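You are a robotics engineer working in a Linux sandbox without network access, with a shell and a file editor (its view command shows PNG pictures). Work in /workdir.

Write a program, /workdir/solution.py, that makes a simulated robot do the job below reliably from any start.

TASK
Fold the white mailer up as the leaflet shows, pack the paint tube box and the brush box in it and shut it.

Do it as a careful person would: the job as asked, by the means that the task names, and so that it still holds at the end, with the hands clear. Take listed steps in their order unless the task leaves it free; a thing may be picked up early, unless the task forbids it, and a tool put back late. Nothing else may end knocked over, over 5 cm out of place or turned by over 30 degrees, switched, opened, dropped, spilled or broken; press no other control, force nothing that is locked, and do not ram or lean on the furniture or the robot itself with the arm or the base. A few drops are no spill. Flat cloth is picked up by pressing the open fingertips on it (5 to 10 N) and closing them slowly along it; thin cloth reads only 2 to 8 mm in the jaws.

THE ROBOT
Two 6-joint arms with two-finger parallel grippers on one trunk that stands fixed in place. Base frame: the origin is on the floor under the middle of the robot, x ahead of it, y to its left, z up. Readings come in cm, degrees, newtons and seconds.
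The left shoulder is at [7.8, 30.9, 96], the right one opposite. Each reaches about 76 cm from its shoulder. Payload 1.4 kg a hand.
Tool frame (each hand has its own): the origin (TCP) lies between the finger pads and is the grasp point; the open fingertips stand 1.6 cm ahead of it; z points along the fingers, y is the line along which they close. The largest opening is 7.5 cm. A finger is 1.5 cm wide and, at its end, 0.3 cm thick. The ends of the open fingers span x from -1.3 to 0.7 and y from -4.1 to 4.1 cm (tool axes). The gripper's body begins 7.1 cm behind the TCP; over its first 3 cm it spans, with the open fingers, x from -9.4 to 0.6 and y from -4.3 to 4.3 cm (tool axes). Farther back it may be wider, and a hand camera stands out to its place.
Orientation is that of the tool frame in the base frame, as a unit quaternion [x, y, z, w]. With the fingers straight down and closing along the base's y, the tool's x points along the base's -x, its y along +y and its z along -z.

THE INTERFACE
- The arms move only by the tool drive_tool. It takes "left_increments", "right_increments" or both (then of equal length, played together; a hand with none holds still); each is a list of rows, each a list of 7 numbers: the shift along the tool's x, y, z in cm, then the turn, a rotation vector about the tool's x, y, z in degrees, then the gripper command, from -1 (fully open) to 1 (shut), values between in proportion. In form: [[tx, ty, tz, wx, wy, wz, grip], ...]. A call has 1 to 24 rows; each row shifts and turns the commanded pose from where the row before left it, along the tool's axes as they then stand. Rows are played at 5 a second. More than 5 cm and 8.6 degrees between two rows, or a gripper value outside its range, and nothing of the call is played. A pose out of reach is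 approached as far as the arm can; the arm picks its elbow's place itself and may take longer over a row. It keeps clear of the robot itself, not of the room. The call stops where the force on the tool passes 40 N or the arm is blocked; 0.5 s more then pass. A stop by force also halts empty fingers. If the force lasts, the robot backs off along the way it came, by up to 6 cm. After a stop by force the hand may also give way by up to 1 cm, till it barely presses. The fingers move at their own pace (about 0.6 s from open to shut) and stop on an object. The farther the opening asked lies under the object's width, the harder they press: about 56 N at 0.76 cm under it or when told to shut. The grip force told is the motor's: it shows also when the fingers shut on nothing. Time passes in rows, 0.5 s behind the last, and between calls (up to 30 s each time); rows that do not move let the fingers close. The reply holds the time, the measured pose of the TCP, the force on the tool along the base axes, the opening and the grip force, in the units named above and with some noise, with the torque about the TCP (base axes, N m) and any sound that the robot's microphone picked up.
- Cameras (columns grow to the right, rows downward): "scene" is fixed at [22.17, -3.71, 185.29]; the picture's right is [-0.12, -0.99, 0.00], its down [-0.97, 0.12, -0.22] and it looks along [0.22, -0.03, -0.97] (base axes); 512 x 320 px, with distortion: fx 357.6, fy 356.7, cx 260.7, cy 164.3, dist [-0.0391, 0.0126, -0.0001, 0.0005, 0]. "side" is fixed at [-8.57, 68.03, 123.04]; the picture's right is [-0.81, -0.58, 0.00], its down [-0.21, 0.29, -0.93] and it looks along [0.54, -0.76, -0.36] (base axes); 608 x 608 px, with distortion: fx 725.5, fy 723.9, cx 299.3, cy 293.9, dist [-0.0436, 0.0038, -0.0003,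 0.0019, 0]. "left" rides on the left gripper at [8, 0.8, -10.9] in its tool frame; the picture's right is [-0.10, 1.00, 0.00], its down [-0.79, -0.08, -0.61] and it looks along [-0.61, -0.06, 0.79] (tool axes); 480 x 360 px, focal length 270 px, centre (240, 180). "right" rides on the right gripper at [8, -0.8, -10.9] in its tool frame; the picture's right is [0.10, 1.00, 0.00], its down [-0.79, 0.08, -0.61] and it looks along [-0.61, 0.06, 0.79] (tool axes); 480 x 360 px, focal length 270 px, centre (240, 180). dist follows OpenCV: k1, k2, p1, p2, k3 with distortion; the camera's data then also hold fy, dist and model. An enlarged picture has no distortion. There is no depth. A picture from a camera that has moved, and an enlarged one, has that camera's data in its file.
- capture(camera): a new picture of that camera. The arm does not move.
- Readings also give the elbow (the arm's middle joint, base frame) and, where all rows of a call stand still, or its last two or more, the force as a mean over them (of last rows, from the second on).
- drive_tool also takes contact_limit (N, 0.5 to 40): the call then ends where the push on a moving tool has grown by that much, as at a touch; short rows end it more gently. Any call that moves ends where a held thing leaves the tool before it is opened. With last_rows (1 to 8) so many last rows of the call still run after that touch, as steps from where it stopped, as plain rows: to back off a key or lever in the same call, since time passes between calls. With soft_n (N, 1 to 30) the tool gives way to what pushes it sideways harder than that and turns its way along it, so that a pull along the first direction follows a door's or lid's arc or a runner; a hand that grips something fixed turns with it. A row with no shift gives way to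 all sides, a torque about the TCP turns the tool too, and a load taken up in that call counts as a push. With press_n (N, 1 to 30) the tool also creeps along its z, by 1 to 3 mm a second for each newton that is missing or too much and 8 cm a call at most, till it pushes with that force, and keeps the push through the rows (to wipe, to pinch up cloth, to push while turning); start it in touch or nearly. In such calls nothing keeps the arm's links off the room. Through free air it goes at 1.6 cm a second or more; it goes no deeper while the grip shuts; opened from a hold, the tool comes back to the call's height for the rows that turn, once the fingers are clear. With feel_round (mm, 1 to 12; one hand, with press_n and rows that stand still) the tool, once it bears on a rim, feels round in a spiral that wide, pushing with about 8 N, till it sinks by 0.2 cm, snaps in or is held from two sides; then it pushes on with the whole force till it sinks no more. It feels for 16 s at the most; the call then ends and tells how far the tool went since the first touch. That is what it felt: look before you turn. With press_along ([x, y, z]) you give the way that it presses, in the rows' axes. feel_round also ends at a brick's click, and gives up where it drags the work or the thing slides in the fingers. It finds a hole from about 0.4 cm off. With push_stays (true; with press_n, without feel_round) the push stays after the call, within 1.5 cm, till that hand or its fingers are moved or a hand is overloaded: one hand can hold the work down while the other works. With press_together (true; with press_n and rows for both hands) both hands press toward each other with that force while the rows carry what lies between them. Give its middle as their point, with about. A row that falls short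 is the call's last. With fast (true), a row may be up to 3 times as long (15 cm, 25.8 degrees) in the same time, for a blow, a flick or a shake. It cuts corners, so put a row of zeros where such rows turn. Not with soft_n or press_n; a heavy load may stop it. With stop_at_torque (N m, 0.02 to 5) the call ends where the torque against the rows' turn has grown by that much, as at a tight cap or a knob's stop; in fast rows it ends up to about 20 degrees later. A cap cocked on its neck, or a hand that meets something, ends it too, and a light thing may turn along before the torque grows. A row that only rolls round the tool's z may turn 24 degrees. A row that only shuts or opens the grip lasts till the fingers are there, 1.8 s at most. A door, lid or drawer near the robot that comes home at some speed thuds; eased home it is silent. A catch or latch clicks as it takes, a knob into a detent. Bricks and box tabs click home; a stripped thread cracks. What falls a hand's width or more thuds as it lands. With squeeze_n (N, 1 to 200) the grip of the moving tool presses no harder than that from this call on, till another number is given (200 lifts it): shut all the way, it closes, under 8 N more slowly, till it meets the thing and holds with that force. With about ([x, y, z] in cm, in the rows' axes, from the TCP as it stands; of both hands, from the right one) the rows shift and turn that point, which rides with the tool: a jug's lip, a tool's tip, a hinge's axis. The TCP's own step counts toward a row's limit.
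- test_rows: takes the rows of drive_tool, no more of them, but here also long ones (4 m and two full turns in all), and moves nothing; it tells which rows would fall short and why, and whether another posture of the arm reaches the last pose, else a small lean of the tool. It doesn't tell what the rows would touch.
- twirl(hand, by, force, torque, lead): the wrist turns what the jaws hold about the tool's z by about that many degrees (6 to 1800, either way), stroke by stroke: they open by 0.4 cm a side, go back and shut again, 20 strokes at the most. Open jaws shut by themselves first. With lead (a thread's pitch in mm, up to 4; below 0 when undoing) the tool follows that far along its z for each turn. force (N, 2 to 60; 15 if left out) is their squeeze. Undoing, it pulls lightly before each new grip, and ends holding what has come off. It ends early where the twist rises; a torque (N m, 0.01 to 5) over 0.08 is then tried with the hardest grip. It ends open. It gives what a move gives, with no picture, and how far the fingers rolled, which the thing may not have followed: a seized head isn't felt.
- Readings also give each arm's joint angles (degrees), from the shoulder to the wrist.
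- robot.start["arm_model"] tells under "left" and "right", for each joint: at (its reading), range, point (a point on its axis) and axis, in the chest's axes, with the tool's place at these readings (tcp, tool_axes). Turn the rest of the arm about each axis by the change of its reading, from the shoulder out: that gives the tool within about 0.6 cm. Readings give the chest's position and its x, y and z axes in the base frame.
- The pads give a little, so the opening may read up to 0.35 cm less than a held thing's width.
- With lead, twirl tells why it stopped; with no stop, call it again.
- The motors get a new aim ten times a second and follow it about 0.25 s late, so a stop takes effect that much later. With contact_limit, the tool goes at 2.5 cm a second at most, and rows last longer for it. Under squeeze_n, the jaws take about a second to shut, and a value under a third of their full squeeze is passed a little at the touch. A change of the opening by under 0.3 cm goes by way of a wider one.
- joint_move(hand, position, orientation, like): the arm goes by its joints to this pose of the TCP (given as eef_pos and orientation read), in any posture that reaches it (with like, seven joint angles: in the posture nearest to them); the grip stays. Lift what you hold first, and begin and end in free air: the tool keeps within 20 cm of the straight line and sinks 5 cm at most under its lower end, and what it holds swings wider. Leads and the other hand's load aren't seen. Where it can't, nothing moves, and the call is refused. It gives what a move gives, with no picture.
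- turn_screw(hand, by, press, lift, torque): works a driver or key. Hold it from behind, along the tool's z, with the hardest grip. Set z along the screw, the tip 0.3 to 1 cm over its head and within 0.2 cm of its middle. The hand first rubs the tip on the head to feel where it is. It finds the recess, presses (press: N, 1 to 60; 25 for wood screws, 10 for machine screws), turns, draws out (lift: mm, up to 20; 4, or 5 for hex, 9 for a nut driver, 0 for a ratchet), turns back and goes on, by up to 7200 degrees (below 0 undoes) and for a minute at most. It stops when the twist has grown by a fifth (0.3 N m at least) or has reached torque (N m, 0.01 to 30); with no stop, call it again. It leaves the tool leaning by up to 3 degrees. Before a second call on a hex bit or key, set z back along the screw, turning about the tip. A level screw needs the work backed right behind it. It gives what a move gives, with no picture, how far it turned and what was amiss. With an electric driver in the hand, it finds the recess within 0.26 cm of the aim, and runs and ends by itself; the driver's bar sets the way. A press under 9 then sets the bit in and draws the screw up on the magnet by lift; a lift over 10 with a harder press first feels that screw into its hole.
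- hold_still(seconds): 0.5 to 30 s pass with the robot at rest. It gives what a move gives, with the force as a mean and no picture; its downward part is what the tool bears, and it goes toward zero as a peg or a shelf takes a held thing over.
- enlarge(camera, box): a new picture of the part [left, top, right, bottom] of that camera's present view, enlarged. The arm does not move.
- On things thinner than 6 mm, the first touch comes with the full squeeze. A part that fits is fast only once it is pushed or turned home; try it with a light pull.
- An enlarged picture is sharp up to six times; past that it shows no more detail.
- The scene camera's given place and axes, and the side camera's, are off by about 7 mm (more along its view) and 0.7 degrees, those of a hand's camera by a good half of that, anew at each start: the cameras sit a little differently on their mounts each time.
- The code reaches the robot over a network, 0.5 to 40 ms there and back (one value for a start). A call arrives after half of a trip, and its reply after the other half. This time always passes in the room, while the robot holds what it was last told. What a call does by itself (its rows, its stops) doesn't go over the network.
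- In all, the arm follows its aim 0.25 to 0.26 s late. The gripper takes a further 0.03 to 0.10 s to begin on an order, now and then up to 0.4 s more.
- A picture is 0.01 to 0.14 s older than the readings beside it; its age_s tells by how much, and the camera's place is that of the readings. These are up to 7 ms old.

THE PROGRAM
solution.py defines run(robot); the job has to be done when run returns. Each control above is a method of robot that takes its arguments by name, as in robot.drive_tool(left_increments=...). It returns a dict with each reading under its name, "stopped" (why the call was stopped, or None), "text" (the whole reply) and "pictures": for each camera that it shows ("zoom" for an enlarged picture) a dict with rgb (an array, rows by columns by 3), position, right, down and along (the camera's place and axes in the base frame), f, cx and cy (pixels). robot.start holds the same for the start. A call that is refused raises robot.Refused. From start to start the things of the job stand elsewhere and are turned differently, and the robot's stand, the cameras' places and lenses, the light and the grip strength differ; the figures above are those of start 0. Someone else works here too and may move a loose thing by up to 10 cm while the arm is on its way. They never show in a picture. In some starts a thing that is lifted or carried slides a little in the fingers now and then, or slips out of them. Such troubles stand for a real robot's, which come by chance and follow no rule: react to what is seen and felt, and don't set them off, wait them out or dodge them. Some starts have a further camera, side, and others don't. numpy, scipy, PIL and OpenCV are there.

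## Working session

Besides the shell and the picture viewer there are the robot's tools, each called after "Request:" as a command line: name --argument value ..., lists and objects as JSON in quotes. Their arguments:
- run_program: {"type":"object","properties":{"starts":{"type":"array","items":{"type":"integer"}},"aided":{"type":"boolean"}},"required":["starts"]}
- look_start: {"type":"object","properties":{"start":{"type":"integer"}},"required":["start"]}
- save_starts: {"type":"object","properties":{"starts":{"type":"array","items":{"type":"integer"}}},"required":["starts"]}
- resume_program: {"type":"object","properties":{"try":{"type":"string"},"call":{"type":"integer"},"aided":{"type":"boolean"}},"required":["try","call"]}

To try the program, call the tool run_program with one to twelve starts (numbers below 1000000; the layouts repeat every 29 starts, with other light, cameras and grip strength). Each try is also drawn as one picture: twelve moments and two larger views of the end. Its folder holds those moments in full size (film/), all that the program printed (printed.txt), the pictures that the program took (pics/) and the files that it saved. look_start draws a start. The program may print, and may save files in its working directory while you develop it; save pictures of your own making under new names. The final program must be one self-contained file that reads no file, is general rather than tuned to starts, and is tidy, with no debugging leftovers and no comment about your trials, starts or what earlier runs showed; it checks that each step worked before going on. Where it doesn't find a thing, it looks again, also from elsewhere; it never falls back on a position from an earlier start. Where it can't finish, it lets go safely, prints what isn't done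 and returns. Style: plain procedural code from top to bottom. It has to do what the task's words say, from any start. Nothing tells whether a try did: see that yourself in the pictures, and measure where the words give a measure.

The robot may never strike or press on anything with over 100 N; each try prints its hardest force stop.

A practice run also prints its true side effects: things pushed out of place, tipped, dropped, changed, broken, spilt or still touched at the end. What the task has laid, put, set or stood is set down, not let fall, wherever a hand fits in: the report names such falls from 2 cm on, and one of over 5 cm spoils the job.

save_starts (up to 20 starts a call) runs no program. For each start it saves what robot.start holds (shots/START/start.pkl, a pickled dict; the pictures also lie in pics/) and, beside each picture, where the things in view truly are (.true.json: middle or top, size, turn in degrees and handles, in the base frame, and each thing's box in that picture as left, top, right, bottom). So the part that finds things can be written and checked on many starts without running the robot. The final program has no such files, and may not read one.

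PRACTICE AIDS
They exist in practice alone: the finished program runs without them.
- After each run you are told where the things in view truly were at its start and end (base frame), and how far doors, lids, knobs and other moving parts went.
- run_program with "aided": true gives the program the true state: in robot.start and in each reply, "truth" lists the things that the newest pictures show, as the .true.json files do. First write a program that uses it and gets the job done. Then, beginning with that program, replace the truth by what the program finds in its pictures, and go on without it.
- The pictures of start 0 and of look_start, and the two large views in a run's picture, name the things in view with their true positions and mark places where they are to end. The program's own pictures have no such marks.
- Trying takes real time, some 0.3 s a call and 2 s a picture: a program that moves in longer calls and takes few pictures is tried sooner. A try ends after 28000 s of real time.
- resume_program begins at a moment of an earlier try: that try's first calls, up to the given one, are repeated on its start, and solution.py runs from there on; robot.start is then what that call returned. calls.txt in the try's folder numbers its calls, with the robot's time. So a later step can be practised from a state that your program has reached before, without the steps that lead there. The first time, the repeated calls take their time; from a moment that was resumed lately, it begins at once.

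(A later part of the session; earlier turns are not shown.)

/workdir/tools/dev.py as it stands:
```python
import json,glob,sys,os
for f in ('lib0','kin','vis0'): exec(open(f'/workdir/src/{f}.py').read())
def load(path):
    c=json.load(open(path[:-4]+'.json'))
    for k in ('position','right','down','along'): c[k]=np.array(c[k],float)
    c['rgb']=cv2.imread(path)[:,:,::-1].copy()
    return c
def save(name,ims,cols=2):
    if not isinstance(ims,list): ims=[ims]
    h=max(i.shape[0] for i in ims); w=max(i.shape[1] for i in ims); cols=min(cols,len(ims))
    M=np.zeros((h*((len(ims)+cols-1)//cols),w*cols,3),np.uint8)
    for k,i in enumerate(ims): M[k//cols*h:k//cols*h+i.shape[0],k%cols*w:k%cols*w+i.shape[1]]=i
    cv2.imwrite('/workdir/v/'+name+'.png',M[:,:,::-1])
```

```bash
cd /workdir; cat src/aid.py src/dev.py src/kin.py; echo ------; cat src/vis0.py; echo -----; cat mk.py; echo ----; grep -n "def wrap" -A16 src/s2.py; grep -n "def wrap" -A16 src/s3.py
```

```text
NAMES={'front wall':'front','back wall':'back','lid':'lid','tuck flap':'tuck'}
for _n,_w in (('L','left'),('R','right')):
    NAMES.update({_w+' '+a:b+_n for a,b in (('front ear','fear'),('back ear','bear'),('outer wall','outer'),('wall top','top'),('inner wall','inner'),('lid wing','wing'))})
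def packed(c): return dict(c,rgb=cv2.imencode('.png',c['rgb'])[1])
def gather(cams,centre,rad=17):
    C={};T={}
    for c in cams:
        if c=='scene': S['cam_scene']=S['robot'].start['pictures']['scene'] if 'cam_scene' not in S else S['cam_scene']; C[c]=zoom('scene',centre,rad)
        else: C[c]=shot(c)
        T.update({t['name']:t for t in S['tr']})
    S['tr']=list(T.values()); return C
def dump(tag,C,**k):
    pickle.dump(dict(k,tag=tag,C={n:packed(c) for n,c in C.items()},truth=S['tr'],box=S['box'],ang=dict(S['ang']),hands={h:dict(cal=S[h]['cal'],mount=S[h].get('mount'),q=ik(h,*read(h))[0],gap=S['last'][h+'_finger_gap']) for h in HANDS}),open('d%03d_%s.pkl'%(S['n'],tag),'wb'))
def measure(tag,*free,**ang):
    S['ang'].update(ang)
    if S.get('dry'): return
    C=gather((*HANDS,'scene'),S['box'][0]+S['box'][1]@[3,0,3]); dump(tag,C,free=free); truth(tag); true_box()
    for t in S['tr']:
        if NAMES.get(t['name'][13:]) in free: S['ang'][NAMES[t['name'][13:]]]=t['now']
    if S.get('holder'): retake(S['holder'])
def find_item(h,tag):
    name=ITEMS[h][0]
    if S.get('dry'): t=thing(name); return S['item'].get(h,(np.array(t['centre'][:2]),(t['yaw']+90)%180-90))
    if tag!='first': dump('item_'+tag,gather((h,),None),hand=h,prior=S['item'][h])
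    t=thing(name); S['item'][h]=(np.array(t['centre'][:2]),(t['yaw']+90)%180-90); return S['item'][h]
def start():
    S['tr']=S['robot'].start['truth']; true_box(); S['ang']={}; S['item']={}; C={h:[] for h in HANDS}; o=S['box'][0]; S['home']=o.copy(); S['s']=1 if o[1]>2 else -1
    go(**{h:(np.array([np.clip(now(h)[0][0],26,34),22.*s,97]),ori(0,0,180),-1) for h,s in SIDE.items()},step=4,turn=8)
    for k,(tip,a) in enumerate((([0,11.5,9],(90,15,130)),([0,12,6.5],(70,28,80)),([0,14,7],(90,40,150)))):
        go(**{h:easy(h,(B(np.array(tip)*[1,s,1])[0],ori(-a[0]*s,a[1],a[2]*s),-1)) for h,s in SIDE.items()},step=3.5,turn=8)
        if k==0 and not S.get('dry'): dump('start',gather(('scene',),o+S['box'][1]@[6,0,0],24),scene=packed(S['robot'].start['pictures']['scene']))
        for h in HANDS: C[h].append(shot(h))
    if S.get('dry'): return
    dump('calib',{h+str(k):c for h in HANDS for k,c in enumerate(C[h])})
    for h in HANDS:
        c=C[h][0]; m=mount(dict(c,rgb=np.max([c['rgb'] for c in C[h]],0)),*c['read']); print('mount',h,m); S[h]['mount']=m[0]
        for c in C[h]: calib(c)
import builtins
def log(*a,**k): builtins.print(*a,**k,file=open('log.txt','a'))
def trace(*a): builtins.print(*a,file=open('trace.txt','a'))
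def print(*a,**k):
    log(*a,**k); trace('#',*a)
    if S.get('loud') or any(isinstance(x,str) and x in ('TEXT','MARGIN') for x in a): builtins.print(*a,**k)
def checkpoint(name):
    keep={k:v for k,v in S.items() if k not in ('robot','last','tr') and not k.startswith('cam_')}
    pickle.dump(keep,open('ck_%s.pkl'%name,'wb')); log('== %s at call %d, t=%.0f'%(name,S['n'],S['last']['clock']))
def run(robot):
    begin(robot); todo=STAGES
    if RESUME:
        import base64
        S.update(pickle.loads(base64.b64decode(RESUME[1]))); S['tr']=robot.start.get('truth',[])
        todo=STAGES[[f.__name__ for f in STAGES].index(RESUME[0])+1:]
    for f in todo:
        if f.__name__==LOUD: S['loud']=True
        f(); checkpoint(f.__name__)
        if f.__name__==UNTIL: break
LIM=np.array([[-148,173],[-88,118],[2,175],[-88,88],[2,178],[-118,118]],float)
def ik(h,p,R):
    s=1 if h=='left' else -1
    W=np.asarray(p,float)-4.45*R[:,0]-16.62*R[:,2]-[6,30*s,96]
    yaw=np.arctan2(W[1],W[0]); e=np.array([np.cos(yaw),np.sin(yaw),0]); n=np.array([-e[1],e[0],0])
    z=R[:,2]; a=np.arctan2(z@e,z[2])%(2*np.pi); d=np.sin(a)*e+[0,0,np.cos(a)]
    r,hh=(W-7.4*d)@e-2.0,(W-7.4*d)[2]
    L=np.hypot(r,hh); c=(L*L-26.4**2-25.22**2)/(2*26.4*25.22)
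    el=np.arccos(np.clip(c,-1,1))
    q2=np.arctan2(r,hh)-np.arctan2(25.22*np.sin(el),26.4+25.22*np.cos(el))
    q4=np.degrees(el)+13.77; q2=np.degrees(q2)
    x0=np.cross(n,d); q7=np.degrees(np.arctan2(R[:,0]@np.cross(z,x0),R[:,0]@x0))
    q=np.array([-s*np.degrees(yaw),q2,q4,np.degrees(a)-q2-q4,90+s*np.degrees(np.arcsin(z@n)),-s*q7])
    m=min((q-LIM[:,0]).min(),(LIM[:,1]-q).min(),(51.62-L)*10)
    return q,m
def fk(h,q):
    s=1 if h=='left' else -1
    yaw=np.radians(-s*q[0]); e=np.array([np.cos(yaw),np.sin(yaw),0]); n=np.array([-e[1],e[0],0])
    way=lambda a:np.sin(np.radians(a))*e+[0,0,np.cos(np.radians(a))]
    d=way(q[1]+q[2]+q[3]); W=np.array([6,30*s,96])+2*e+26.4*way(q[1])+25.22*way(q[1]+q[2]-13.77)+7.4*d
    b=np.radians(s*(q[4]-90)); z=np.cos(b)*d+np.sin(b)*n
    x=rot(-s*q[5]*z)@np.cross(n,d); R=np.stack([x,np.cross(z,x),z],1)
    return W+4.45*x+16.62*z,R
------
from scipy.optimize import least_squares
def mirror(P): return [(u,-v) for u,v in P[::-1]]
def both(P): return P+mirror(P)
EAR=[(4.75,8.0),(4.75,11.55),(5.15,11.95),(7.5,11.95),(8.95,9.45),(9.02,8.0)]
PANELS={'floor':(None,None,None,both([(-4.4,8.3),(4.4,8.3)])),
 'front':('floor',(-4.4,0),(0,1),both([(-8.2,0.2),(-8.5,0.8),(-9.27,1.08),(-9.27,8.0),(-4.4,8.0)])),
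 'back':('floor',(4.4,0),(0,-1),both([(4.4,8.0),(9.3,8.0)])),
 'lid':('back',(9.3,0),(0,-1),both([(9.3,7.27),(17.8,7.27)])),
 'tuck':('lid',(17.8,0),(0,-1),both([(17.8,6.73),(19.9,6.73),(20.7,6.6),(21.4,6.1),(21.9,5.4),(22.05,4.6)]))}
for _s,_n in ((1,'L'),(-1,'R')):
    _f=(lambda P:P) if _s>0 else mirror
    PANELS['fear'+_n]=('front',(0,8.0*_s),(_s,0),_f([(-u,v) for u,v in EAR[::-1]]))
    PANELS['bear'+_n]=('back',(0,8.0*_s),(_s,0),_f(EAR))
    PANELS['outer'+_n]=('floor',(0,8.3*_s),(_s,0),_f([(-4.4,8.3),(-4.53,9.0),(-4.53,13.25),(4.53,13.25),(4.53,9.0),(4.4,8.3)]))
    PANELS['top'+_n]=('outer'+_n,(0,13.25*_s),(_s,0),_f([(-4.12,13.25),(-4.1,13.9),(4.1,13.9),(4.12,13.25)]))
    PANELS['inner'+_n]=('top'+_n,(0,13.9*_s),(_s,0),_f([(-4.1,13.9),(-3.8,18.55),(-1.1,18.55),(-0.85,18.85),(0.85,18.85),(1.1,18.55),(3.8,18.55),(4.1,13.9)]))
    PANELS['wing'+_n]=('lid',(0,7.27*_s),(_s,0),_f([(9.55,7.27),(9.62,7.75),(9.95,8.5),(10.5,9.25),(11.2,9.95),(12.1,10.6),(13.1,11.2),(15.7,11.2),(17.05,7.27)]))
SLOTS=[[(-1.08,7.88),(-1.08,7.42),(1.08,7.42),(1.08,7.88)]]
SLOTS.append(mirror(SLOTS[0]))
def place(ang):
    T={'floor':(np.eye(3),np.array([0,0,.15]))}
    for k,(par,pt,ax,_) in PANELS.items():
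        if par:
            R,t=T[par]; Q=rot(np.array([*ax,0.])*ang.get(k,0)); c=np.array([*pt,0.])
            T[k]=(R@Q,t+R@(c-Q@c))
    return T
def inside(P,q):
    P=np.array(P); a=P[:,None]; b=np.roll(P,-1,0)[:,None]
    cr=(a[...,1]>q[:,1])!=(b[...,1]>q[:,1])
    x=a[...,0]+(q[:,1]-a[...,1])*(b[...,0]-a[...,0])/np.where(cr,b[...,1]-a[...,1],1)
    return (cr&(q[:,0]<x)).sum(0)%2==1
def samples(step=0.35):
    out={}
    for k,(par,_,_,P) in PANELS.items():
        rows=[]
        for Q in [P]+(SLOTS if par is None else []):
            Q=np.array(Q,float)
            for a,b in zip(Q,np.roll(Q,-1,0)):
                L=np.linalg.norm(b-a); d=(b-a)/L; n=max(1,int(L/step))
                for t in (np.arange(n)+.5)/n:
                    if L>1.2 and min(t,1-t)*L<.2: continue
                    rows.append([*(a+t*(b-a)),-d[1],d[0]])
        rows=np.array(rows); free=np.ones(len(rows),bool)
        for k2 in PANELS:
            if k2!=k and (PANELS[k2][0]==k or par==k2): free&=~inside(PANELS[k2][3],rows[:,:2]+.05*rows[:,2:])
        out[k]=rows[free]
    return out
EDGES=samples()
def seen_edges(ang,eye,names=None):
    T=place(ang); P=[];N=[];K=[];F=[]
    for k in names or PANELS:
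        R,t=T[k]; e=EDGES[k]
        if not len(e): continue
        face=.15*np.sign((R.T@(eye-t))[2])
        f=np.c_[e[:,:2],np.full(len(e),face)]; p=f@R.T+t; ok=np.ones(len(e),bool)
        for k2 in PANELS:
            if k2==k: continue
            R2,t2=T[k2]; a=R2.T@(eye-t2); b=(p-t2)@R2
            for w in (-.14,.14):
                s=(w-a[2])/(b[:,2]-a[2]+1e-9)
                ok&=~((s>0)&(s<.995)&inside(PANELS[k2][3],(a+s[:,None]*(b-a))[:,:2]))
        P.append(p[ok]);N.append(np.c_[e[ok,2:],np.zeros(ok.sum())]@R.T);K+=[k]*ok.sum();F.append(f[ok])
    return np.vstack(P),np.vstack(N),np.array(K),np.vstack(F)
def grab(im,q):
    return cv2.remap(im,(q[...,0]-.5).astype(np.float32),(q[...,1]-.5).astype(np.float32),cv2.INTER_LINEAR,borderMode=cv2.BORDER_CONSTANT,borderValue=np.nan)
def cam_in(c,o,Rb):
    d=dict(c); d['position']=Rb.T@(c['position']-o)
    for k in ('right','down','along'): d[k]=Rb.T@c[k]
    return d
def nudged(c,x,piv):
    Q=rot(x[3:6]); d=dict(c); d['position']=piv+Q@(c['position']-piv)+x[:3]
    for k in ('right','down','along'): d[k]=Q@c[k]
    return d
def fit_cam(c,ang,piv,names=None,ranges=(30,20,12,8,5,3,3),prior=(1,1,1,4,4,4),x0=None):
    im=c['rgb'].astype(np.float32); g=cv2.GaussianBlur(im[...,0]*.6+im[...,2]*.4,(0,0),.7)
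    white=np.percentile(g,97)
    x=np.zeros(6) if x0 is None else np.array(x0,float)
    for r in ranges:
        cc=nudged(c,x,piv); P,N,K,_=seen_edges(ang,cc['position'],names)
        ok=(P-cc['position'])@cc['along']>2; P,N=P[ok],N[ok]
        q=proj(cc,P); t=proj(cc,P+.05*np.cross(N,[0,0,1])+1e-4)-q; n=proj(cc,P+.05*N)-q
        n=np.c_[-t[:,1],t[:,0]]*np.sign(-t[:,1]*n[:,0]+t[:,0]*n[:,1])[:,None]; n/=np.linalg.norm(n,axis=1)[:,None]
        s=np.arange(-r-2,r+2.01,.5); pr=grab(g,q[:,None]+s[None,:,None]*n[:,None])
        d=np.nan_to_num(pr[:,:-4]-pr[:,4:]); d*=np.nan_to_num(pr[:,:-4])>.6*white
        d=np.minimum(d,1e3)*(1-.5*np.abs(s[2:-2])/r)
        j=d.argmax(1).clip(1,d.shape[1]-2); i=np.arange(len(j)); best=d[i,j]
        off=s[2:-2][j]+.25*(d[i,j-1]-d[i,j+1])/(d[i,j-1]+d[i,j+1]-2*best-1e-6)
        ok=(best>.08*white)&(np.abs(off)<r)&(np.nan_to_num(pr[i,np.minimum(j+9,len(s)-1)])>.33*white)|(best>.1*white)&(r<6)&(np.abs(off)<r)&(np.nan_to_num(pr[:,-1])>.3*white)
        P,n,m=P[ok],n[ok],(q+off[:,None]*n)[ok]
        sc=max(.5,r/6)
        def res(x):
            e=((proj(nudged(c,x,piv),P)-m)*n).sum(1)/sc
            return np.r_[e/np.sqrt(1+np.abs(e))*.5,x/np.array(prior)]
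        x=least_squares(res,x,max_nfev=15).x
    e=((proj(nudged(c,x,piv),P)-m)*n).sum(1)
    return x,nudged(c,x,piv),(len(e),float(np.mean(np.abs(e)<1)),float(np.median(np.abs(e)))),m
def draw(c,ang,up=2,pts=None):
    im=cv2.resize(c['rgb'],None,fx=up,fy=up,interpolation=cv2.INTER_CUBIC)
    P=seen_edges(ang,c['position'])[0]; P=P[(P-c['position'])@c['along']>2]
    for q in proj(c,P): cv2.circle(im,(int(q[0]*up),int(q[1]*up)),1,(255,0,0),-1)
    if pts is not None:
        for q in pts: cv2.circle(im,(int(q[0]*up),int(q[1]*up)),1,(0,0,255),-1)
    return im
def apexes(c,p,R):
    g=c['rgb'][...,1].astype(np.float32); out=[]
    for y in (-3.85,3.85):
        q=proj(c,p+R@[.6,y,1.3]); x0,y0=int(q[0])-30,int(q[1])-30
        w=cv2.resize(g[y0:y0+70,x0:x0+60],None,fx=5,fy=5,interpolation=cv2.INTER_CUBIC)
        th=(np.percentile(w[-60:],20)+np.percentile(w[:100],25))/2
        for it in range(3):
            n,lab=cv2.connectedComponents((w<th).astype(np.uint8))
            k=np.bincount(lab[-1],minlength=n); k[0]=0; r,cc=np.nonzero(lab==k.argmax())
            top=r.min(); col=cc[r<top+8].mean()
            if top<25 or k.max()==0: return None
            th=(np.percentile(w[top-25:top+10,max(0,int(col)-25):int(col)+25],35)+np.median(w[r[r<top+40],cc[r<top+40]]))/2
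        out.append([x0+(col+.5)/5,y0+top/5])
    return np.array(out)
APEX=np.array([.6,3.86,1.3])
def mount(c,p,R):
    m=apexes(c,p,R)
    if m is None: return None
    P=p+(APEX*[[1,-1,1],[1,1,1]])@R.T
    s=least_squares(lambda x:(proj(c,P-R@x)-m).ravel(),np.zeros(3))
    return s.x,np.abs(s.fun).max()
-----
# usage: mk.py STAGEFILE [from=RUN:stage] [until=stage]
import sys,glob,base64,pickle,py_compile
a=dict(x.split('=') for x in sys.argv[2:]); src=''.join(open(f'/workdir/src/{n}.py').read()+'\n' for n in ('lib1','kin','vis0',*sys.argv[1].split(','),'dev'))
res=None
if 'from' in a:
    run,st=a['from'].split(':'); d=sorted(glob.glob(f'/workdir/runs/{run}*'))[0]; raw=open(f'{d}/ck_{st}.pkl','rb').read()
    res=(st,base64.b64encode(raw).decode()); print('resume',d.split('/')[-1],'call',pickle.loads(raw)['n'])
open('/workdir/solution.py','w').write(src+f'RESUME={res!r}\nUNTIL={a.get("until")!r}\nLOUD={a.get("loud","start")!r}\n'); py_compile.compile('/workdir/solution.py')
----
103:def wrap(h,o,t,n,a,lean,flip,pinch,push=1,lead=0,low=0,r=2.6,g=4.4,keep=False):
104-    o,t,n,a=[np.array(x,float) for x in (o,t,n,a)]; R=plane(t,a,lean,flip); z=R[:,2]
105-    def P(T,N,g=g,back=0,grip=None,f=0,k=0): return B(o+T*t+(N-g/2)*n-back*z-k*low*a,rot(np.cross(n,a)*lead*k)@R,gap(g) if grip is None else grip,f*unit(T*n-N*t))
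106-    go(**{h:[P(r,-2,0,6,k=1),P(r,-2,0,k=1)]})
107-    go(**{h:[P(r,-.3,0,f=push,k=1),P(.9*r,.43*r,0,f=push,k=1),P(.6*r,.8*r,0,f=push,k=1),*[P(1.2,2.2,g*j/4,f=push,k=1-j/4) for j in (1,2,3,4)],P(.3,2.5,f=push),P(-1.2,2.5,f=push),P(-2.6,2.5)]},n=2); show('wrapped',[h]); look('wrapped',h)
108-    go(**{h:[P(-2.6,1.4,2.4),P(-2.6,.6,.9),P(-2.6,.45,.6,grip=1)]},n=2,hold=pinch); show('pinched',[h])
109-    if not keep: go(**{h:[P(-2.6,1.4,2.4),P(-2.6,2.4),P(1,2.6),P(3,2.6,back=5)]},n=2); look('rest',*HANDS); true_box()
110-def ear(h,side,wall):
111-    s=SIDE[h]; wrap(h,polar(side,2.3 if side>0 else 2.5,wall,8*s),[0,s,0],tangent(side,wall,1),upw(side,wall),*((48,1,2,1.5,18,1,3) if side<0 else (42,-1,2)))
112-def fear():
113-    s,A,Bk=sides(); ear(Bk,-1,angle('front wall'))
114-def bear():
115-    s,A,Bk=sides(); go(**{A:hold_down(88,84),Bk:[B([-2,-18*s,12]),B([2,-18*s,10],flank(-s,45,0))]}); ear(Bk,1,88)
116-def roller(s,v,w,lean,g,F=Z3,grip=None,fwd=33,u=0):
117-    R=flank(s,lean,0)@rot([0,-fwd,0]); return B(np.array([u,v*s,w])+s*R[:,1]*g/2,R,gap(g) if grip is None else grip,F)
118-def roll(h):
119-    s=SIDE[h]; arc=lambda a,r=8.3:(8.3+r*np.cos(np.radians(a))+.45*np.sin(np.radians(a)),.15+r*np.sin(np.radians(a))-.45*np.cos(np.radians(a)))
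117:def wrap(h,o,t,n,a,lean,flip,push=1,lead=0,low=0,r=2.6,deep=2.6,pinch=2):
118-    o,t,n,a=[np.array(x,float) for x in (o,t,n,a)]; R=plane(t,a,lean,flip)
119-    def P(T,N,g,back=0,grip=None,f=0,k=0): return B(o+T*t+(N-g/2)*n-back*R[:,2]-k*low*a,rot(np.cross(n,a)*lead*k)@R,gap(g) if grip is None else grip,f*unit(T*n-N*t))
120-    go(**{h:[P(r,-2,0,6,k=1),P(r,-2,0,k=1)]},turn=8)
121-    go(**{h:[P(r,-.3,0,f=push,k=1),P(.9*r,.43*r,0,f=push,k=1),P(.6*r,.8*r,0,f=push,k=1),*[P(1.2,2.2,1.1*j,f=push,k=1-j/4) for j in (1,2,3,4)],P(.3,2.5,4.4,f=push),P(-.8,2.5,4,f=push),P(-1.6,2.4,3,f=push),P(-deep,2.3,2.7)]},n=2)
122-    go(**{h:[P(-deep,1.4,1.7),P(-deep,.6,.9),P(-deep,.45,.6,grip=1)]},n=2,hold=pinch); show('pinched',[h])
123-    return [P(-deep,1.4,2),P(-deep,2.4,4),P(1,2.6,4.4),P(3,2.6,4.4,5)]
124-def ear(h,side):
125-    s=SIDE[h]; wall=S['ang']['front' if side<0 else 'back']; name=key('fear' if side<0 else 'bear',h)
126-    out=wrap(h,polar(side,2.5,wall,8*s),[0,s,0],tangent(side,wall),upw(side,wall),*((48,1,1.5,18,1,3) if side<0 else (42,-1)))
127-    go(**{h:out},n=2); measure(name,name,'front','back',**{name:92})
128-def fear():
129-    s,A,Bk=sides(); go(**{A:hold_down()}); ear(Bk,-1)
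130-def bear():
131-    s,A,Bk=sides(); go(**{A:hold_down(88,84),Bk:[B([-2,-18*s,12]),B([2,-18*s,10],flank(-s,45,0))]},turn=8); S['ang']['back']=88; ear(Bk,1)
132-def roller(s,v,w,lean,g,F=Z3,grip=None,fwd=33,u=0):
133-    R=flank(s,lean,fwd); return B(np.array([u,v*s,w])+s*R[:,1]*g/2,R,gap(g) if grip is None else grip,F)
```

```bash
cd /workdir; cat runs/049_start11/log.txt | cut -c1-220 | head -60; echo; cat runs/049_start2/log.txt | cut -c1-220 | tail -32
```

```text
mount left (array([ 0.1, -0. ,  0.5]), np.float64(0.2392645294209501))
calib left [ 0.1  0.1 -0.2  2.1  1.5 -2.6] (307, 1.0)
calib left [ 0.1 -0.  -0.2 -0.3  0.4  0. ] (297, 1.0)
calib left [ 0.1 -0.1 -0.   0.1 -0.6 -0.1] (318, 0.9905660377358491)
mount right (array([-0.2,  0. , -0.2]), np.float64(0.13496745473244687))
calib right [ 0.2 -0.7 -0.3 -1.6  1.9 -6. ] (277, 1.0)
calib right [ 0.1 -0.1 -0.2 -0.3  0.5  0.1] (250, 0.996)
calib right [-0.   0.2  0.2  0.1  0.3  0.8] (273, 0.989010989010989)
== start at call 11, t=9
picked [1.14, 1.14]
parked (array([53.9, 46.2]), 0.0)
parked (array([ 54.7, -35.7]), -1.0)
== park at call 23, t=28
scoop side 1 {'left': -3, 'right': -3}
27 flat  @40.1 12.0 74.1 y-22 t0
30 down l tip [ 1.6 17.8  0.3] err [-0.   0.   0.1] F [-2  0  2] g 3.03
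30 down r tip [  1.9 -17.7   0.3] err [0.2 0.1 0.1] F [0 0 1] g 3.03
31 in l tip [ 1.7 17.3  0.4] err [0.1 0.  0.1] F [2 3 1] g 3.06
31 in r tip [  1.8 -16.9   0.3] err [0.1 0.3 0.1] F [-1 -3  1] g 3.07
34 scooped l tip [ 2.8 15.3  1.7] err [0.7 0.8 1.2] F [0 1 4] g 0.21
38 held Lin=29 Ltop=10 @39.6 11.7 74.1 y-22 t0
== scoop at call 38, t=47
45 down Lin=28 Ltop=9 @37.7 1.7 74.2 y-2 t0
== crease at call 49, t=64
53 free back=14 @37.7 1.7 74.1 y-2 t0
57 gripped l tip [ 4.5  1.5 11.3] err [ 0.1  0.  -0. ] F [0 0 0] g 0.21
60 gripped back=87 lid=3 @37.7 1.7 74.2 y-1 t0
== lid_up at call 60, t=76
67 fold l tip [-3.4  1.   7.4] err [ 1.  -0.5  1.5] F [-5  3 15] g 0.21
69 fold back=141 Lbe=-11 Lin=14 lid=-5 @38.7 0.8 74.1 y-3 t0
75 station back=85 @41.3 8.9 74.2 y9 t0
75 station l tip [ 5.1  1.9 10.8] err [-0.4  0.4 -0.5] F [ 0  1 12] g 0.22
== zfold at call 75, t=124
78 front r tip [-6.6 -3.2  2.3] err [-0.1 -0.2  0. ] F [1 0 0] g 0.01
83 creased back=62 lid=6 Rout=3 tuck flap=65 @26.3 9.3 79.7 y11 t55
== front at call 83, t=139
84 TEXT ["right hand out of reach, approached as far as the arm can: row 6 (row 6: the arm would meet the robot's body; short by 2.4 cm and 2.0 degrees)"]
87 TEXT ["right hand out of reach, approached as far as the arm can: row 2 (row 2: the arm would meet the robot's body; short by 1.0 cm and 1.0 degrees)"]
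(123 r5.0 T2)(143 r4.2 T2)(159 r4.1 T2)
92 over back=102 lid=5 tuck flap=51 @19.9 10.2 77.2 y12 t74
93 TEXT ["right hand out of reach, approached as far as the arm can: row 9 (row 9: the arm would meet the robot's body; short by 1.0 cm and 0.0 degrees)"]
97 front back=102 lid=4 tuck flap=50 @19.8 10.1 77.3 y12 t73
== over at call 97, t=180
98 TEXT ["left hand out of reach, approached as far as the arm can: row 8 (row 8: the arm would meet the robot's body; short by 0.5 cm and 0.0 degrees)"]
MARGIN right -89.52446695253397 [  98.6  119.4  118.1 -164.6  124.8 -118. ]
100 TEXT ["right hand out of reach, approached as far as the arm can: row 2 (row 2: the arm would meet the robot's body; short by 0.4 cm and 3.0 degrees)"]
MARGIN right -79.50752816447198 [  99.4  109.7  129.4 -166.2  125.5 -118.2]
102 TEXT ["right hand out of reach, approached as far as the arm can: row 2 (row 2: the arm would meet the robot's body; short by 1.1 cm and 6.0 degrees)"]
MARGIN right -76.05218424959742 [ 105.9  101.8  140.2 -154.8  134.7  -96.2]
104 TEXT ["right hand out of reach, approached as far as the arm can: row 1 (row 1: the arm would meet the robot's body; short by 0.4 cm and 2.0 degrees)"]
MARGIN right -64.1773147496441 [ 105.6   97.8  138.8 -149.3  134.4  -96.2]
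106 TEXT ["right hand out of reach, approached as far as the arm can: row 1 (row 1: the arm would meet the robot's body; short by 1.3 cm and 4.0 degrees)"]
MARGIN right -58.49074238172503 [ 105.4   94.   137.3 -143.9  134.2  -96.2]
108 TEXT ["right hand out of reach, approached as far as the arm can: row 1 (row 1: the arm would meet the robot's body; short by 2.1 cm and 5.0 degrees)"]
MARGIN right -55.777651477062506 [ 105.4   95.2  135.8 -143.7  134.2  -96.2]
110 TEXT ["right hand out of reach, approached as far as the arm can: row 1 (row 1: the arm would meet the robot's body; short by 1.9 cm and 5.0 degrees)"]
111 pinched r tip [ 5.9 -4.4  9.2] err [0. 0. 0.] F [0 0 0] g 1.73
MARGIN right -80.09263523515352 [ 123.8  112.8  142.  -168.1  152.6  -97. ]
112 TEXT ["right hand out of reach, approached as far as the arm can: row 1 (row 1: the arm would meet the robot's body; short by 1.0 cm and 2.0 degrees)"]
116 fearR back=135 Lfe=6 lid=5 tuck flap=28 @20.1 10.8 75.1 y13 t74

72 gripped back=87 lid=3 @41.0 -2.2 74.2 y-1 t0
== lid_up at call 72, t=91
79 fold r tip [-3.7 -1.1  7.4] err [0.7 0.5 1.4] F [-5 -3 14] g 0.24
81 fold back=142 lid=-5 Rbe=-11 Rtop=13 @42.1 -1.3 74.1 y1 t0
87 station back=86 @42.6 -9.0 74.2 y-9 t0
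87 station r tip [ 4.7 -2.1 10.7] err [-0.5 -0.5 -0.6] F [ 0  0 11] g 0.22
== zfold at call 87, t=140
90 front l tip [-5.9  2.9  3.2] err [ 0.6 -0.1  0.9] F [0 0 1] g 0.24
95 creased back=85 front=42 lid=4 @42.1 -9.5 74.2 y-9 t0
== front at call 95, t=155
(91 r4.1 T4)(98 r3.5 T5)(107 r3.5 T5)(117 r3.4 T6)(133 r3.7 T6)(138 r3.5 T7)(142 r3.5 T8)(144 r3.5 T9)(146 r3.5 T10)
107 over back=89 front=147 Lfe=-26 @42.3 -9.7 74.1 y-10 t0
111 front back=89 front=88 Lfe=-12 @42.3 -9.7 74.2 y-10 t0
== over at call 111, t=200
125 pinched l tip [-4.8  5.3  2.6] err [-0.5 -0.1 -0. ] F [ 0 -1  0] g 0.27
129 fearL back=90 front=88 Lfe=16 @42.2 -10.0 74.2 y-9 t0
TEXT EAR MISSED
141 pinched l tip [-4.7  5.2  2.5] err [-0.4 -0.2 -0.1] F [0 0 0] g 0.24
145 fearL back=90 front=88 Lfe=15 @42.2 -10.1 74.2 y-9 t0
TEXT EAR MISSED
156 pinched l tip [-4.5  5.4  2.5] err [-0.2  0.  -0.2] F [1 0 0] g 0.46
160 fearL back=90 front=85 Lfe=94 @42.2 -10.2 74.2 y-9 t0
== fear at call 160, t=258
171 pinched l tip [3.7 5.9 2. ] err [-0.6  0.5 -0.6] F [-2  1  0] g 0.42
175 bearL back=86 front=85 Lbe=94 Lfe=94 @42.0 -10.4 74.2 y-8 t0
== bear at call 175, t=282
181 under back=89 front=85 Lbe=94 Lfe=94 Lin=3 Lout=6 Ltop=4 @41.8 -11.2 74.2 y-9 t0
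190 pinched l tip [1.5 6.6 4.2] err [ 1.5 -1.4  1.8] F [-2  3  6] g 1.03
191 dragged l tip [1.4 7.4 3.8] err [ 1.4 -0.6  2.4] F [-8 10 18] g 1.15
193 dragged l tip [1.4 7.2 3.8] err [ 1.4 -0.8  2.4] F [-5  7 20] g 1.13
195 dragged l tip [-0.6  7.6  1.4] err [-0.6 -0.4 -0. ] F [-1 -1 11] g 0.91
198 no click back=90 front=84 Lbe=89 Lfe=89 Lin=111 Lout=90 Ltop=69 lid=3 @42.1 -12.4 74.2 y-11 t1
```

```bash
cd /workdir; sed -n '/^75 /,/^84 /p' runs/049_start11/trace.txt | cut -c1-220; echo; sed -n '/^176 /,$p' runs/049_start2/trace.txt | cut -c1-220; ls runs/049_start11 runs/049_start11/film | head -60
```

```text
176 l [-0.1 20.5  0.6] e[-0.1  0.  -0.1] F[-2  0  0] g0.00 r [ 6.8 -2.4 13.1] e[ 0.  -0.3 -0.1] F[-2  1 -1] g0.18
177 l [-0.1 16.9  0.4] e[-0.1  0.3 -0.3] F[1 1 0] g0.00 r [ 6.8 -2.6 13.1] e[ 0.  -0.4 -0.2] F[-1  0 -1] g0.18
178 l [-0.1 16.9  0.4] e[-0.1  0.3 -0.3] F[0 2 0] g0.00 r [ 3.9 -2.8 10.7] e[-0.5 -0.6 -0.6] F[ 0 -2 15] g0.18
# 181 under back=89 front=85 Lbe=94 Lfe=94 Lin=3 Lout=6 Ltop=4 @41.8 -11.2 74.2 y-9 t0
182 l [-0.3 17.7  0.3] e[-0.1  0.3 -0.4] F[-1  2  1] g0.00 r [ 4.  -2.2 10.7] e[-0.4 -0.3 -0.6] F[ 2  3 14] g0.18
183 l [0.2 9.3 8.3] e[ 0.2  0.5 -0.1] F[-1  2  0] g0.00 r [ 3.9 -2.2 10.7] e[-0.5 -0.3 -0.6] F[ 1  2 15] g0.18
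184 l [0.2 6.8 5.4] e[ 0.2 -0.2  0.5] F[-1  2  3] g5.29 r [ 3.9 -2.2 10.7] e[-0.5 -0.3 -0.6] F[ 1  1 15] g0.18
185 l [0.3 7.  5.3] e[0.3 0.  0.4] F[-1  1  4] g5.30 r [ 3.9 -2.2 10.7] e[-0.5 -0.3 -0.6] F[ 2  1 14] g0.18
186 l [0.1 6.8 5.3] e[ 0.1 -0.2  0.4] F[-1  1  5] g5.30 r [ 3.9 -2.2 10.7] e[-0.5 -0.3 -0.6] F[ 2  1 15] g0.18
187 l [1.5 7.2 4.3] e[1.5 0.1 2.2] F[-6  5 10] g4.14 r [ 4.6 -2.6 10.7] e[ 0.2 -0.7 -0.6] F[ 3  1 11] g0.24
188 l [1.4 7.2 4. ] e[1.4 0.1 1.9] F[-2  4 12] g4.17 r [ 4.6 -2.7 10.7] e[ 0.2 -0.7 -0.6] F[ 2  1 13] g0.24
189 l [1.5 7.2 4. ] e[1.5 0.1 1.9] F[-5  8 12] g4.13 r [ 4.6 -2.7 10.7] e[ 0.2 -0.8 -0.6] F[ 4  1 13] g0.21
190 l [1.5 6.6 4.2] e[ 1.5 -1.4  1.8] F[-2  3  6] g1.03 r [ 4.6 -2.7 10.7] e[ 0.2 -0.8 -0.6] F[ 2  0 15] g0.25
# 190 pinched l tip [1.5 6.6 4.2] err [ 1.5 -1.4  1.8] F [-2  3  6] g 1.03
191 l [1.4 7.4 3.8] e[ 1.4 -0.6  2.4] F[-8 10 18] g1.15 r [ 4.8 -1.6 10.6] e[ 0.4 -1.1 -0.7] F[ 3 -1 15] g0.25
# 191 dragged l tip [1.4 7.4 3.8] err [ 1.4 -0.6  2.4] F [-8 10 18] g 1.15
192 l [1.8 7.3 4.3] e[ 1.8 -0.7  1.9] F[-4  8  5] g1.08 r [ 4.7 -1.8 10.6] e[ 0.3 -1.3 -0.7] F[ 3 -3 16] g0.24
193 l [1.4 7.2 3.8] e[ 1.4 -0.8  2.4] F[-5  7 20] g1.13 r [ 4.7 -1.9 10.6] e[ 0.3 -1.3 -0.7] F[ 2 -3 17] g0.24
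# 193 dragged l tip [1.4 7.2 3.8] err [ 1.4 -0.8  2.4] F [-5  7 20] g 1.13
194 l [-0.3  7.6  2. ] e[-0.3 -0.4 -0.4] F[0 0 0] g0.87 r [ 4.6 -1.8 10.7] e[ 0.2 -1.3 -0.6] F[ 1 -2 16] g0.19
195 l [-0.6  7.6  1.4] e[-0.6 -0.4 -0. ] F[-1 -1 11] g0.91 r [ 4.5 -1.8 10.7] e[ 0.1 -1.3 -0.7] F[ 1 -1 15] g0.19
# 195 dragged l tip [-0.6  7.6  1.4] err [-0.6 -0.4 -0. ] F [-1 -1 11] g 0.91
196 l [-0.8  7.8  1.3] e[-0.8 -0.2 -1.1] F[ 0 -1  0] g0.86 r [ 4.5 -1.8 10.7] e[ 0.1 -1.2 -0.6] F[ 1  0 15] g0.19
# 198 no click back=90 front=84 Lbe=89 Lfe=89 Lin=111 Lout=90 Ltop=69 lid=3 @42.1 -12.4 74.2 y-11 t1
runs/049_start11:
calls.txt
ck_crease.pkl
ck_front.pkl
ck_lid_up.pkl
ck_over.pkl
ck_park.pkl
ck_scoop.pkl
ck_start.pkl
ck_zfold.pkl
d003_start.pkl
d011_calib.pkl
d013_item_park.pkl
d014_item_park.pkl
d022_item_parked.pkl
d023_item_parked.pkl
d027_flat.pkl
d038_held.pkl
d045_down.pkl
d053_free.pkl
d060_gripped.pkl
d075_station.pkl
d083_creased.pkl
d097_front.pkl
d116_fearR.pkl
d133_fearR.pkl
d150_fearR.pkl
film
film.png
log.txt
pics
printed.txt
solution.py
trace.txt

runs/049_start11/film:
00_0s.png
01_17s.png
02_31s.png
03_45s.png
04_57s.png
05_73s.png
06_87s.png
07_128s.png
08_144s.png
09_187s.png
10_208s.png
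11_221s.png
```

```bash
cd /workdir; grep -n -A12 "75 station l" runs/049_start11/trace.txt | cut -c1-220; cat tools/dv.py; cat tools/mont.py; cat tools/geo.py
```

```text
70:# 75 station l tip [ 5.1  1.9 10.8] err [-0.4  0.4 -0.5] F [ 0  1 12] g 0.22
71-76 l [ 7.3  2.1 14.2] e[-0.1  0.2  0.1] F[-2 -1 -1] g0.22 r [ -5.3 -15.1   4. ] e[ 0.2 -0.1  0.2] F[0 0 1] g6.00
72-77 l [ 7.3  2.1 14.2] e[-0.1  0.2  0.1] F[-2 -1  0] g0.19 r [-5.5 -3.1  3.4] e[-0.  -0.1  0.1] F[ 0 -2  2] g6.00
73-78 l [ 6.6  1.6 13.7] e[ 1.8 -0.3  2.4] F[ 2  1 10] g0.21 r [-6.6 -3.2  2.3] e[-0.1 -0.2  0. ] F[1 0 0] g0.01
74-# 78 front r tip [-6.6 -3.2  2.3] err [-0.1 -0.2  0. ] F [1 0 0] g 0.01
75-79 l [ 7.9  1.8 12.6] e[ 3.1 -0.1  1.3] F[ 4  3 14] g0.21 r [-3.8 -3.1  3.2] e[ 0.1 -0.1  0.1] F[-2 -1  1] g0.01
76-80 l [1.  4.7 5.8] e[-3.8  2.8 -5.5] F[0 0 1] g0.21 r [-7.7 -3.1  7.7] e[ 0.1 -0.1  0.3] F[1 1 0] g2.97
77-# 83 creased back=62 lid=6 Rout=3 tuck flap=65 @26.3 9.3 79.7 y11 t55
78-# 84 TEXT ["right hand out of reach, approached as far as the arm can: row 6 (row 6: the arm would meet the robot's body; short by 2.4 cm and 2.0 degrees)"]
79-86 l [6.6 3.2 7.4] e[ 0. -0.  0.] F[ 3 -4  1] g0.23 r [-2.2 -4.4  5.3] e[0. 0. 0.] F[4 1 1] g0.01
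80-# 87 TEXT ["right hand out of reach, approached as far as the arm can: row 2 (row 2: the arm would meet the robot's body; short by 1.0 cm and 1.0 degrees)"]
81-88 l [6.7 3.2 7.4] e[ 0.1  0.  -0. ] F[1 0 2] g0.22 r [-2.2 -4.   4.6] e[0. 0. 0.] F[3 0 1] g0.01
82-89 l [6.6 3.2 7.4] e[-0.  0. -0.] F[ 0 -1  2] g0.21 r [-1.3 -3.4  3. ] e[ 0.5 -0.4 -0. ] F[-1  0  0] g0.01
exec(open('/workdir/tools/geo.py').read())
exec(open('/workdir/src/aid.py').read().split('def packed')[0])
def ld(path):
    D=pickle.load(open(path,'rb'))
    for c in list(D['C'].values())+([D['scene']] if 'scene' in D else []): c['rgb']=cv2.imdecode(c['rgb'],1)
    for h in HANDS: S[h]=dict(D['hands'][h])
    t=[t for t in D['truth'] if t['name']=='white mailer']
    D['tbox']=(np.array([*t[0]['centre'][:2],74]),rot([0,0,t[0]['yaw']+90])) if t else D['box']
    D['tang']=dict(D['ang'],**{NAMES[t['name'][13:]]:t['now'] for t in D['truth'] if t['name'][13:] in NAMES and 'now' in t})
    return D
if __name__=='__main__':
    ims=[]
    for a in sys.argv[2:]:
        run,tag=a.split(':'); D=ld(sorted(glob.glob(f'/workdir/runs/{run}/d*{tag}*.pkl'))[0])
        for n,c in D['C'].items():
            c=seat(c) if 'hand' in c else c
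            im=draw(cam_in(c,*D['tbox']),D['tang'],1); ims.append(cv2.resize(im,(480,int(480*im.shape[0]/im.shape[1]))))
    save(sys.argv[1],ims,3)
import sys
from PIL import Image, ImageDraw
def mont(files,out,cols=3,scale=1.0,label=True):
    ims=[Image.open(f).convert('RGB') for f in files]
    ims=[i.resize((int(i.width*scale),int(i.height*scale)),Image.LANCZOS) for i in ims]
    w=max(i.width for i in ims);h=max(i.height for i in ims)
    rows=(len(ims)+cols-1)//cols
    M=Image.new('RGB',(w*cols,h*rows))
    for k,i in enumerate(ims):
        M.paste(i,((k%cols)*w,(k//cols)*h))
        if label:
            d=ImageDraw.Draw(M); t='/'.join(files[k].replace('/pics','').split('/')[-2:])[:-4]
            d.rectangle([(k%cols)*w,(k//cols)*h,(k%cols)*w+6*len(t)+4,(k//cols)*h+12],fill=(0,0,0))
            d.text(((k%cols)*w+2,(k//cols)*h),t,fill=(255,255,0))
    M.save(out)
if __name__=='__main__':
    mont(sys.argv[4:],sys.argv[1],int(sys.argv[2]),float(sys.argv[3]))
import json,glob,sys,os
for f in ('lib1','kin','vis0'): exec(open(f'/workdir/src/{f}.py').read())
from scipy.spatial import ConvexHull
def load(path):
    c=json.load(open(path[:-4]+'.json'))
    for k in ('position','right','down','along'): c[k]=np.array(c[k],float)
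    c['rgb']=cv2.imread(path)[:,:,::-1].copy()
    return c
def save(name,ims,cols=2):
    if not isinstance(ims,list): ims=[ims]
    h=max(i.shape[0] for i in ims); w=max(i.shape[1] for i in ims); cols=min(cols,len(ims))
    M=np.full((h*((len(ims)+cols-1)//cols),w*cols,3),255,np.uint8)
    for k,i in enumerate(ims): M[k//cols*h:k//cols*h+i.shape[0],k%cols*w:k%cols*w+i.shape[1]]=i
    cv2.imwrite('/workdir/v/'+name+'.png',M[:,:,::-1])
def boxv(x,y,z): return np.array([[a,b,c] for a in x for b in y for c in z],float)
def cyl(a,b,r,n=10):
    a,b=np.array(a,float),np.array(b,float); F=frame(b-a,x=[.3,.5,.8]); t=np.arange(n)*2*np.pi/n
    ring=r*(np.cos(t)[:,None]*F[:,0]+np.sin(t)[:,None]*F[:,1]); return np.vstack([a+ring,b+ring])
def hand_parts(h,g):
    P={}
    lev=[(1.45,-.6,.25),(-.85,-2.6,.5),(-4,-5.5,1.5),(-6,-9.4,2.),(-7.1,-9.4,2.)]
    for s in (1,-1):
        for i,(a,b) in enumerate(zip(lev,lev[1:])):
            P['f%+d_%d'%(s,i)]=np.array([[x,s*(g/2+y),z] for z,x0,t in (a,b) for x in (x0,.6) for y in (0,t)])
    P['body']=boxv((-9.4,.6),(-4.3,4.3),(-10.1,-7.1))
    P['motor']=cyl((-4.45,0,-10.1),(-4.45,0,-19),3.2)
    s=SIDE[h]; ax=frame([-.61,-.06*s,.79],y=[-.1*s,1,0]); cam=np.array([8,.8*s,-10.9])
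    P['cam']=boxv((-1.4,1.4),(-1.4,1.4),(-2.8,0))@ax.T+cam
    P['boom']=cyl((-2,0,-13),cam-1.4*ax[:,2],.6,6)
    return P
def arm_parts(h,p,R):
    q,m=ik(h,p,R); s=SIDE[h]; yaw=np.radians(-s*q[0]); e=np.array([np.cos(yaw),np.sin(yaw),0])
    way=lambda a:np.sin(np.radians(a))*e+[0,0,np.cos(np.radians(a))]
    A=np.array([6,30*s,96])+2*e; E=A+26.4*way(q[1]); V=E+25.22*way(q[1]+q[2]-13.77); W=V+7.4*way(q[1]+q[2]+q[3])
    return {'upper':cyl(A,E,3.2),'fore':cyl(E,V,3.2),'wrist':cyl(V,W,3.5),'block':cyl(W,W+10.5*way(q[1]+q[2]+q[3]-90),3.2)}
def parts(h,p,R,g,arm=True):
    P={k:p+v@R.T for k,v in hand_parts(h,g).items()}
    if arm: P.update(arm_parts(h,p,R))
    return P
def wire(im,c,P,col,up=1):
    for v in P.values():
        if ((v-c['position'])@c['along']).min()<1: continue
        q=proj(c,v)*up; cv2.polylines(im,[cv2.convexHull(q.astype(np.float32)).astype(np.int32)],True,col,1,cv2.LINE_AA)
    return im
from functools import lru_cache
def surf(v,step=.6):
    H=ConvexHull(v); out=[v]
    for t in H.simplices:
        a,b,c=v[t]; n=int(max(np.linalg.norm(b-a),np.linalg.norm(c-a),np.linalg.norm(c-b))/step)+1
        i,j=np.mgrid[:n+1,:n+1]; k=i+j<=n; out.append(a+i[k,None]/n*(b-a)+j[k,None]/n*(c-a))
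    p=np.vstack(out); return p[np.unique(np.round(p/(step*.7)),axis=0,return_index=True)[1]]
@lru_cache(None)
def hand_geo(h,g):
    P=hand_parts(h,g); pts=[np.vstack([v,surf(v,.25 if k.endswith('_0') else .45 if k[0]=='f' else .8)]) for k,v in P.items()]
    return np.vstack(pts),np.concatenate([[k]*len(p) for k,p in zip(P,pts)]),{k:np.unique(ConvexHull(v).equations.round(5),axis=0) for k,v in P.items()}
def seg_of(h,p,R):
    q,m=ik(h,p,R); s=SIDE[h]; yaw=np.radians(-s*q[0]); e=np.array([np.cos(yaw),np.sin(yaw),0])
    way=lambda a:np.sin(np.radians(a))*e+[0,0,np.cos(np.radians(a))]
    A=np.array([6,30*s,96])+2*e; E=A+26.4*way(q[1]); V=E+25.22*way(q[1]+q[2]-13.77); d=way(q[1]+q[2]+q[3]); W=V+7.4*d
    out=way(q[1]+q[2]+q[3]-90)
    return np.array([V,(V+W)/2,W,W+4*out,W+7.5*out,V+(E-V)*.25,V+(E-V)*.5])
def hand_hand(A,Bb):
    (pa,Ra,ga),(pb,Rb,gb)=A,Bb
    Pa,Na,_=hand_geo('left',round(ga,1)); Pb,Nb,Eb=hand_geo('right',round(gb,1))
    X=(pa+Pa@Ra.T-pb)@Rb; best=(99,'')
    for k,E in Eb.items():
        d=(X@E[:,:3].T+E[:,3]).max(1); i=d.argmin()
        if d[i]<best[0]: best=(d[i],Na[i]+'/'+k)
    wa,wb=seg_of('left',pa,Ra),seg_of('right',pb,Rb)
    for w,P,nm in ((wa,pb+Pb[::3]@Rb.T,'wristL'),(wb,pa+Pa[::3]@Ra.T,'wristR')):
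        d=np.linalg.norm(w[:,None]-P,axis=2).min()-3.6
        if d<best[0]: best=(d,nm)
    d=np.linalg.norm(wa[:,None]-wb,axis=2).min()-7.2
    return (d,'wrists') if d<best[0] else best
def hand_body(h,p,R,g):
    P=np.vstack([p+hand_geo(h,round(g,1))[0][::2]@R.T]); d=np.maximum(P[:,0]-13,np.abs(P[:,2]-90.5)-1.5).min()
    w=seg_of(h,p,R); return min(d,(np.hypot(np.maximum(w[:,0]-13,0),np.maximum(np.abs(w[:,2]-90.5)-1.5,0))-3.6).min())
def hand_table(h,p,R,g):
    P,N,_=hand_geo(h,round(g,1)); z=(p+P@R.T)[:,2]-74; k=np.array([not n.endswith('_0') for n in N]); return z[k].min()
def hand_card(h,p,R,g,ang,o,Rb,skip=()):
    P,N,_=hand_geo(h,round(g,1)); X=(p+P@R.T-o)@Rb; out={}
    for k,(Rk,t) in place(ang).items():
        if k in skip: continue
        Y=(X-t)@Rk; Q=np.array(PANELS[k][3]); near=(np.abs(Y[:,2])<2)&(Y[:,:2]>Q.min(0)-2).all(1)&(Y[:,:2]<Q.max(0)+2).all(1)
        if not near.any(): continue
        Y=Y[near]; a=Q[:,None]; e=np.roll(Q,-1,0)[:,None]-a
        s=(((Y[:,:2]-a)*e).sum(2)/(e*e).sum(2)).clip(0,1); d2=np.linalg.norm(Y[:,:2]-a-s[...,None]*e,axis=2).min(0)
        d2=np.where(inside(Q,Y[:,:2]),-d2,d2); dz=np.abs(Y[:,2])-.15
        d=np.where((d2>0)&(dz>0),np.hypot(d2,dz),np.maximum(d2,dz)); i=d.argmin(); out[k]=(round(float(d[i]),2),N[near][i])
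    W=(seg_of(h,p,R)-o)@Rb
    for k,(Rk,t) in place(ang).items():
        if k in skip: continue
        Y=(W-t)@Rk; Q=np.array(PANELS[k][3]); a=Q[:,None]; e=np.roll(Q,-1,0)[:,None]-a
        s=(((Y[:,:2]-a)*e).sum(2)/(e*e).sum(2)).clip(0,1); d2=np.linalg.norm(Y[:,:2]-a-s[...,None]*e,axis=2).min(0)
        d=np.hypot(np.where(inside(Q,Y[:,:2]),0,d2),Y[:,2]).min()-3.6
        if d<out.get(k,(2,))[0]: out[k]=(round(float(d),2),'wrist')
    return {k:(v[0],str(v[1])) for k,v in out.items()}
def check(tag,ang,x=44,yaw=0,y=0,lim=1.5,**T):
    o,Rb=np.array([x,y,74.]),rot([0,0,yaw]); P={}; s=tag
    for h,(tip,R,g) in T.items():
        S[h]={'cal':np.zeros(12)}; R=Rb@R; tip=o+Rb@np.array(tip,float); P[h]=(tip-R@TIP,R,g)
        s+=' | %s room %.1f tab %.1f '%(h[0],room(h,tip,R),hand_table(h,*P[h]))+' '.join('%s:%.1f(%s)'%(k,*v) for k,v in hand_card(h,*P[h],ang,o,Rb).items() if v[0]<lim)
    if len(P)==2: s+=' | hh %.1f %s'%hand_hand(P['left'],P['right'])
    print(s); return P,ang,o,Rb
def render(hands,ang,o,Rb,eye,at=(0,0,4),f=1100,size=(480,400),extra=()):
    eye=o+Rb@np.array(eye,float); F=frame(o+Rb@np.array(at,float)-eye,y=[0.001,0,-1]); W,H=size
    c=dict(position=eye,right=F[:,0],down=F[:,1],along=F[:,2],f=f,cx=W/2,cy=H/2)
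    im=np.full((H,W,3),(150,190,150),np.float32); zb=np.full((H,W),1e9); yy,xx=np.mgrid[:H,:W]
    ray=np.stack([(xx-W/2)/f,(yy-H/2)/f,np.ones((H,W))],-1)@F.T
    def poly(V,col,edge=False):
        if ((V-eye)@F[:,2]).min()<3: return
        n=np.cross(V-V.mean(0),np.roll(V,-1,0)-V.mean(0)).sum(0)
        if np.linalg.norm(n)<1e-9: return
        n=unit(n); q=np.round(proj(c,V)*16).astype(np.int32); x0,y0=np.clip(q.min(0)//16-1,0,[W,H]); x1,y1=np.clip(q.max(0)//16+2,0,[W,H])
        if x1<=x0 or y1<=y0: return
        m=np.zeros((y1-y0,x1-x0),np.uint8); qq=[q-[x0*16,y0*16]]; cv2.fillPoly(m,qq,1,shift=4)
        if edge: cv2.polylines(m,qq,True,2,1,shift=4)
        z=((V[0]-eye)@n)/(ray[y0:y1,x0:x1]@n+1e-9); k=(m>0)&(z<zb[y0:y1,x0:x1])&(z>0)
        zb[y0:y1,x0:x1][k]=z[k]; sh=.55+.45*abs(n@unit([-.4,.3,.85])); im[y0:y1,x0:x1][k]=np.array(col)*sh; im[y0:y1,x0:x1][k&(m==2)]=60
    for k,(R,t) in place(ang).items():
        for w in (-.15,.15): poly(o+(np.c_[np.array(PANELS[k][3]),np.full(len(PANELS[k][3]),w)]@R.T+t)@Rb.T,(255,250,235) if w>0 else (235,215,170),True)
    todo=[(v,(90,120,255) if h=='left' else (255,110,90)) for h,(p,R,g) in hands.items() for v in parts(h,p,R,g).values()]+list(extra)
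    for v,col in todo:
        Hh=ConvexHull(v)
        for t,e in zip(Hh.simplices,Hh.equations):
            if e[:3]@eye+e[3]>0: poly(v[t],col)
    return im.clip(0,255).astype(np.uint8)
```

```bash
cd /workdir; python3 tools/dv.py a 049_start11:station 049_start11:creased 049_start2:under; ls runs/049_start2/pics | tail -8; python3 tools/mont.py v/b.png 2 1 runs/049_start2/pics/19[78]_*.png; cat runs/049_start11/calls.txt | sed -n 74,84p | cut -c1-200
```

```text
207_right.json
207_right.png
208_zoom.json
208_zoom.png
225_left.json
225_left.png
226_right.json
226_right.png
74 124.4 s capture
75 124.4 s enlarge
76 127.5 s drive_tool
77 129.9 s drive_tool
78 133.5 s drive_tool
79 136.7 s drive_tool
80 139.4 s drive_tool
81 139.4 s capture
82 139.4 s capture
83 139.5 s enlarge
84 141.3 s drive_toolTraceback (most recent call last):
  File "/workdir/tools/mont.py", line 17, in <module>
    mont(sys.argv[4:],sys.argv[1],int(sys.argv[2]),float(sys.argv[3]))
    ~~~~^^^^^^^^^^^^^^^^^^^^^^^^^^^^^^^^^^^^^^^^^^^^^^^^^^^^^^^^^^^^^^
  File "/workdir/tools/mont.py", line 4, in mont
    ims=[Image.open(f).convert('RGB') for f in files]
         ~~~~~~~~~~^^^
    fp = builtins.open(filename, "rb")
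FileNotFoundError: [Errno 2] No such file or directory: 'runs/049_start2/pics/19[78]_*.png'
```

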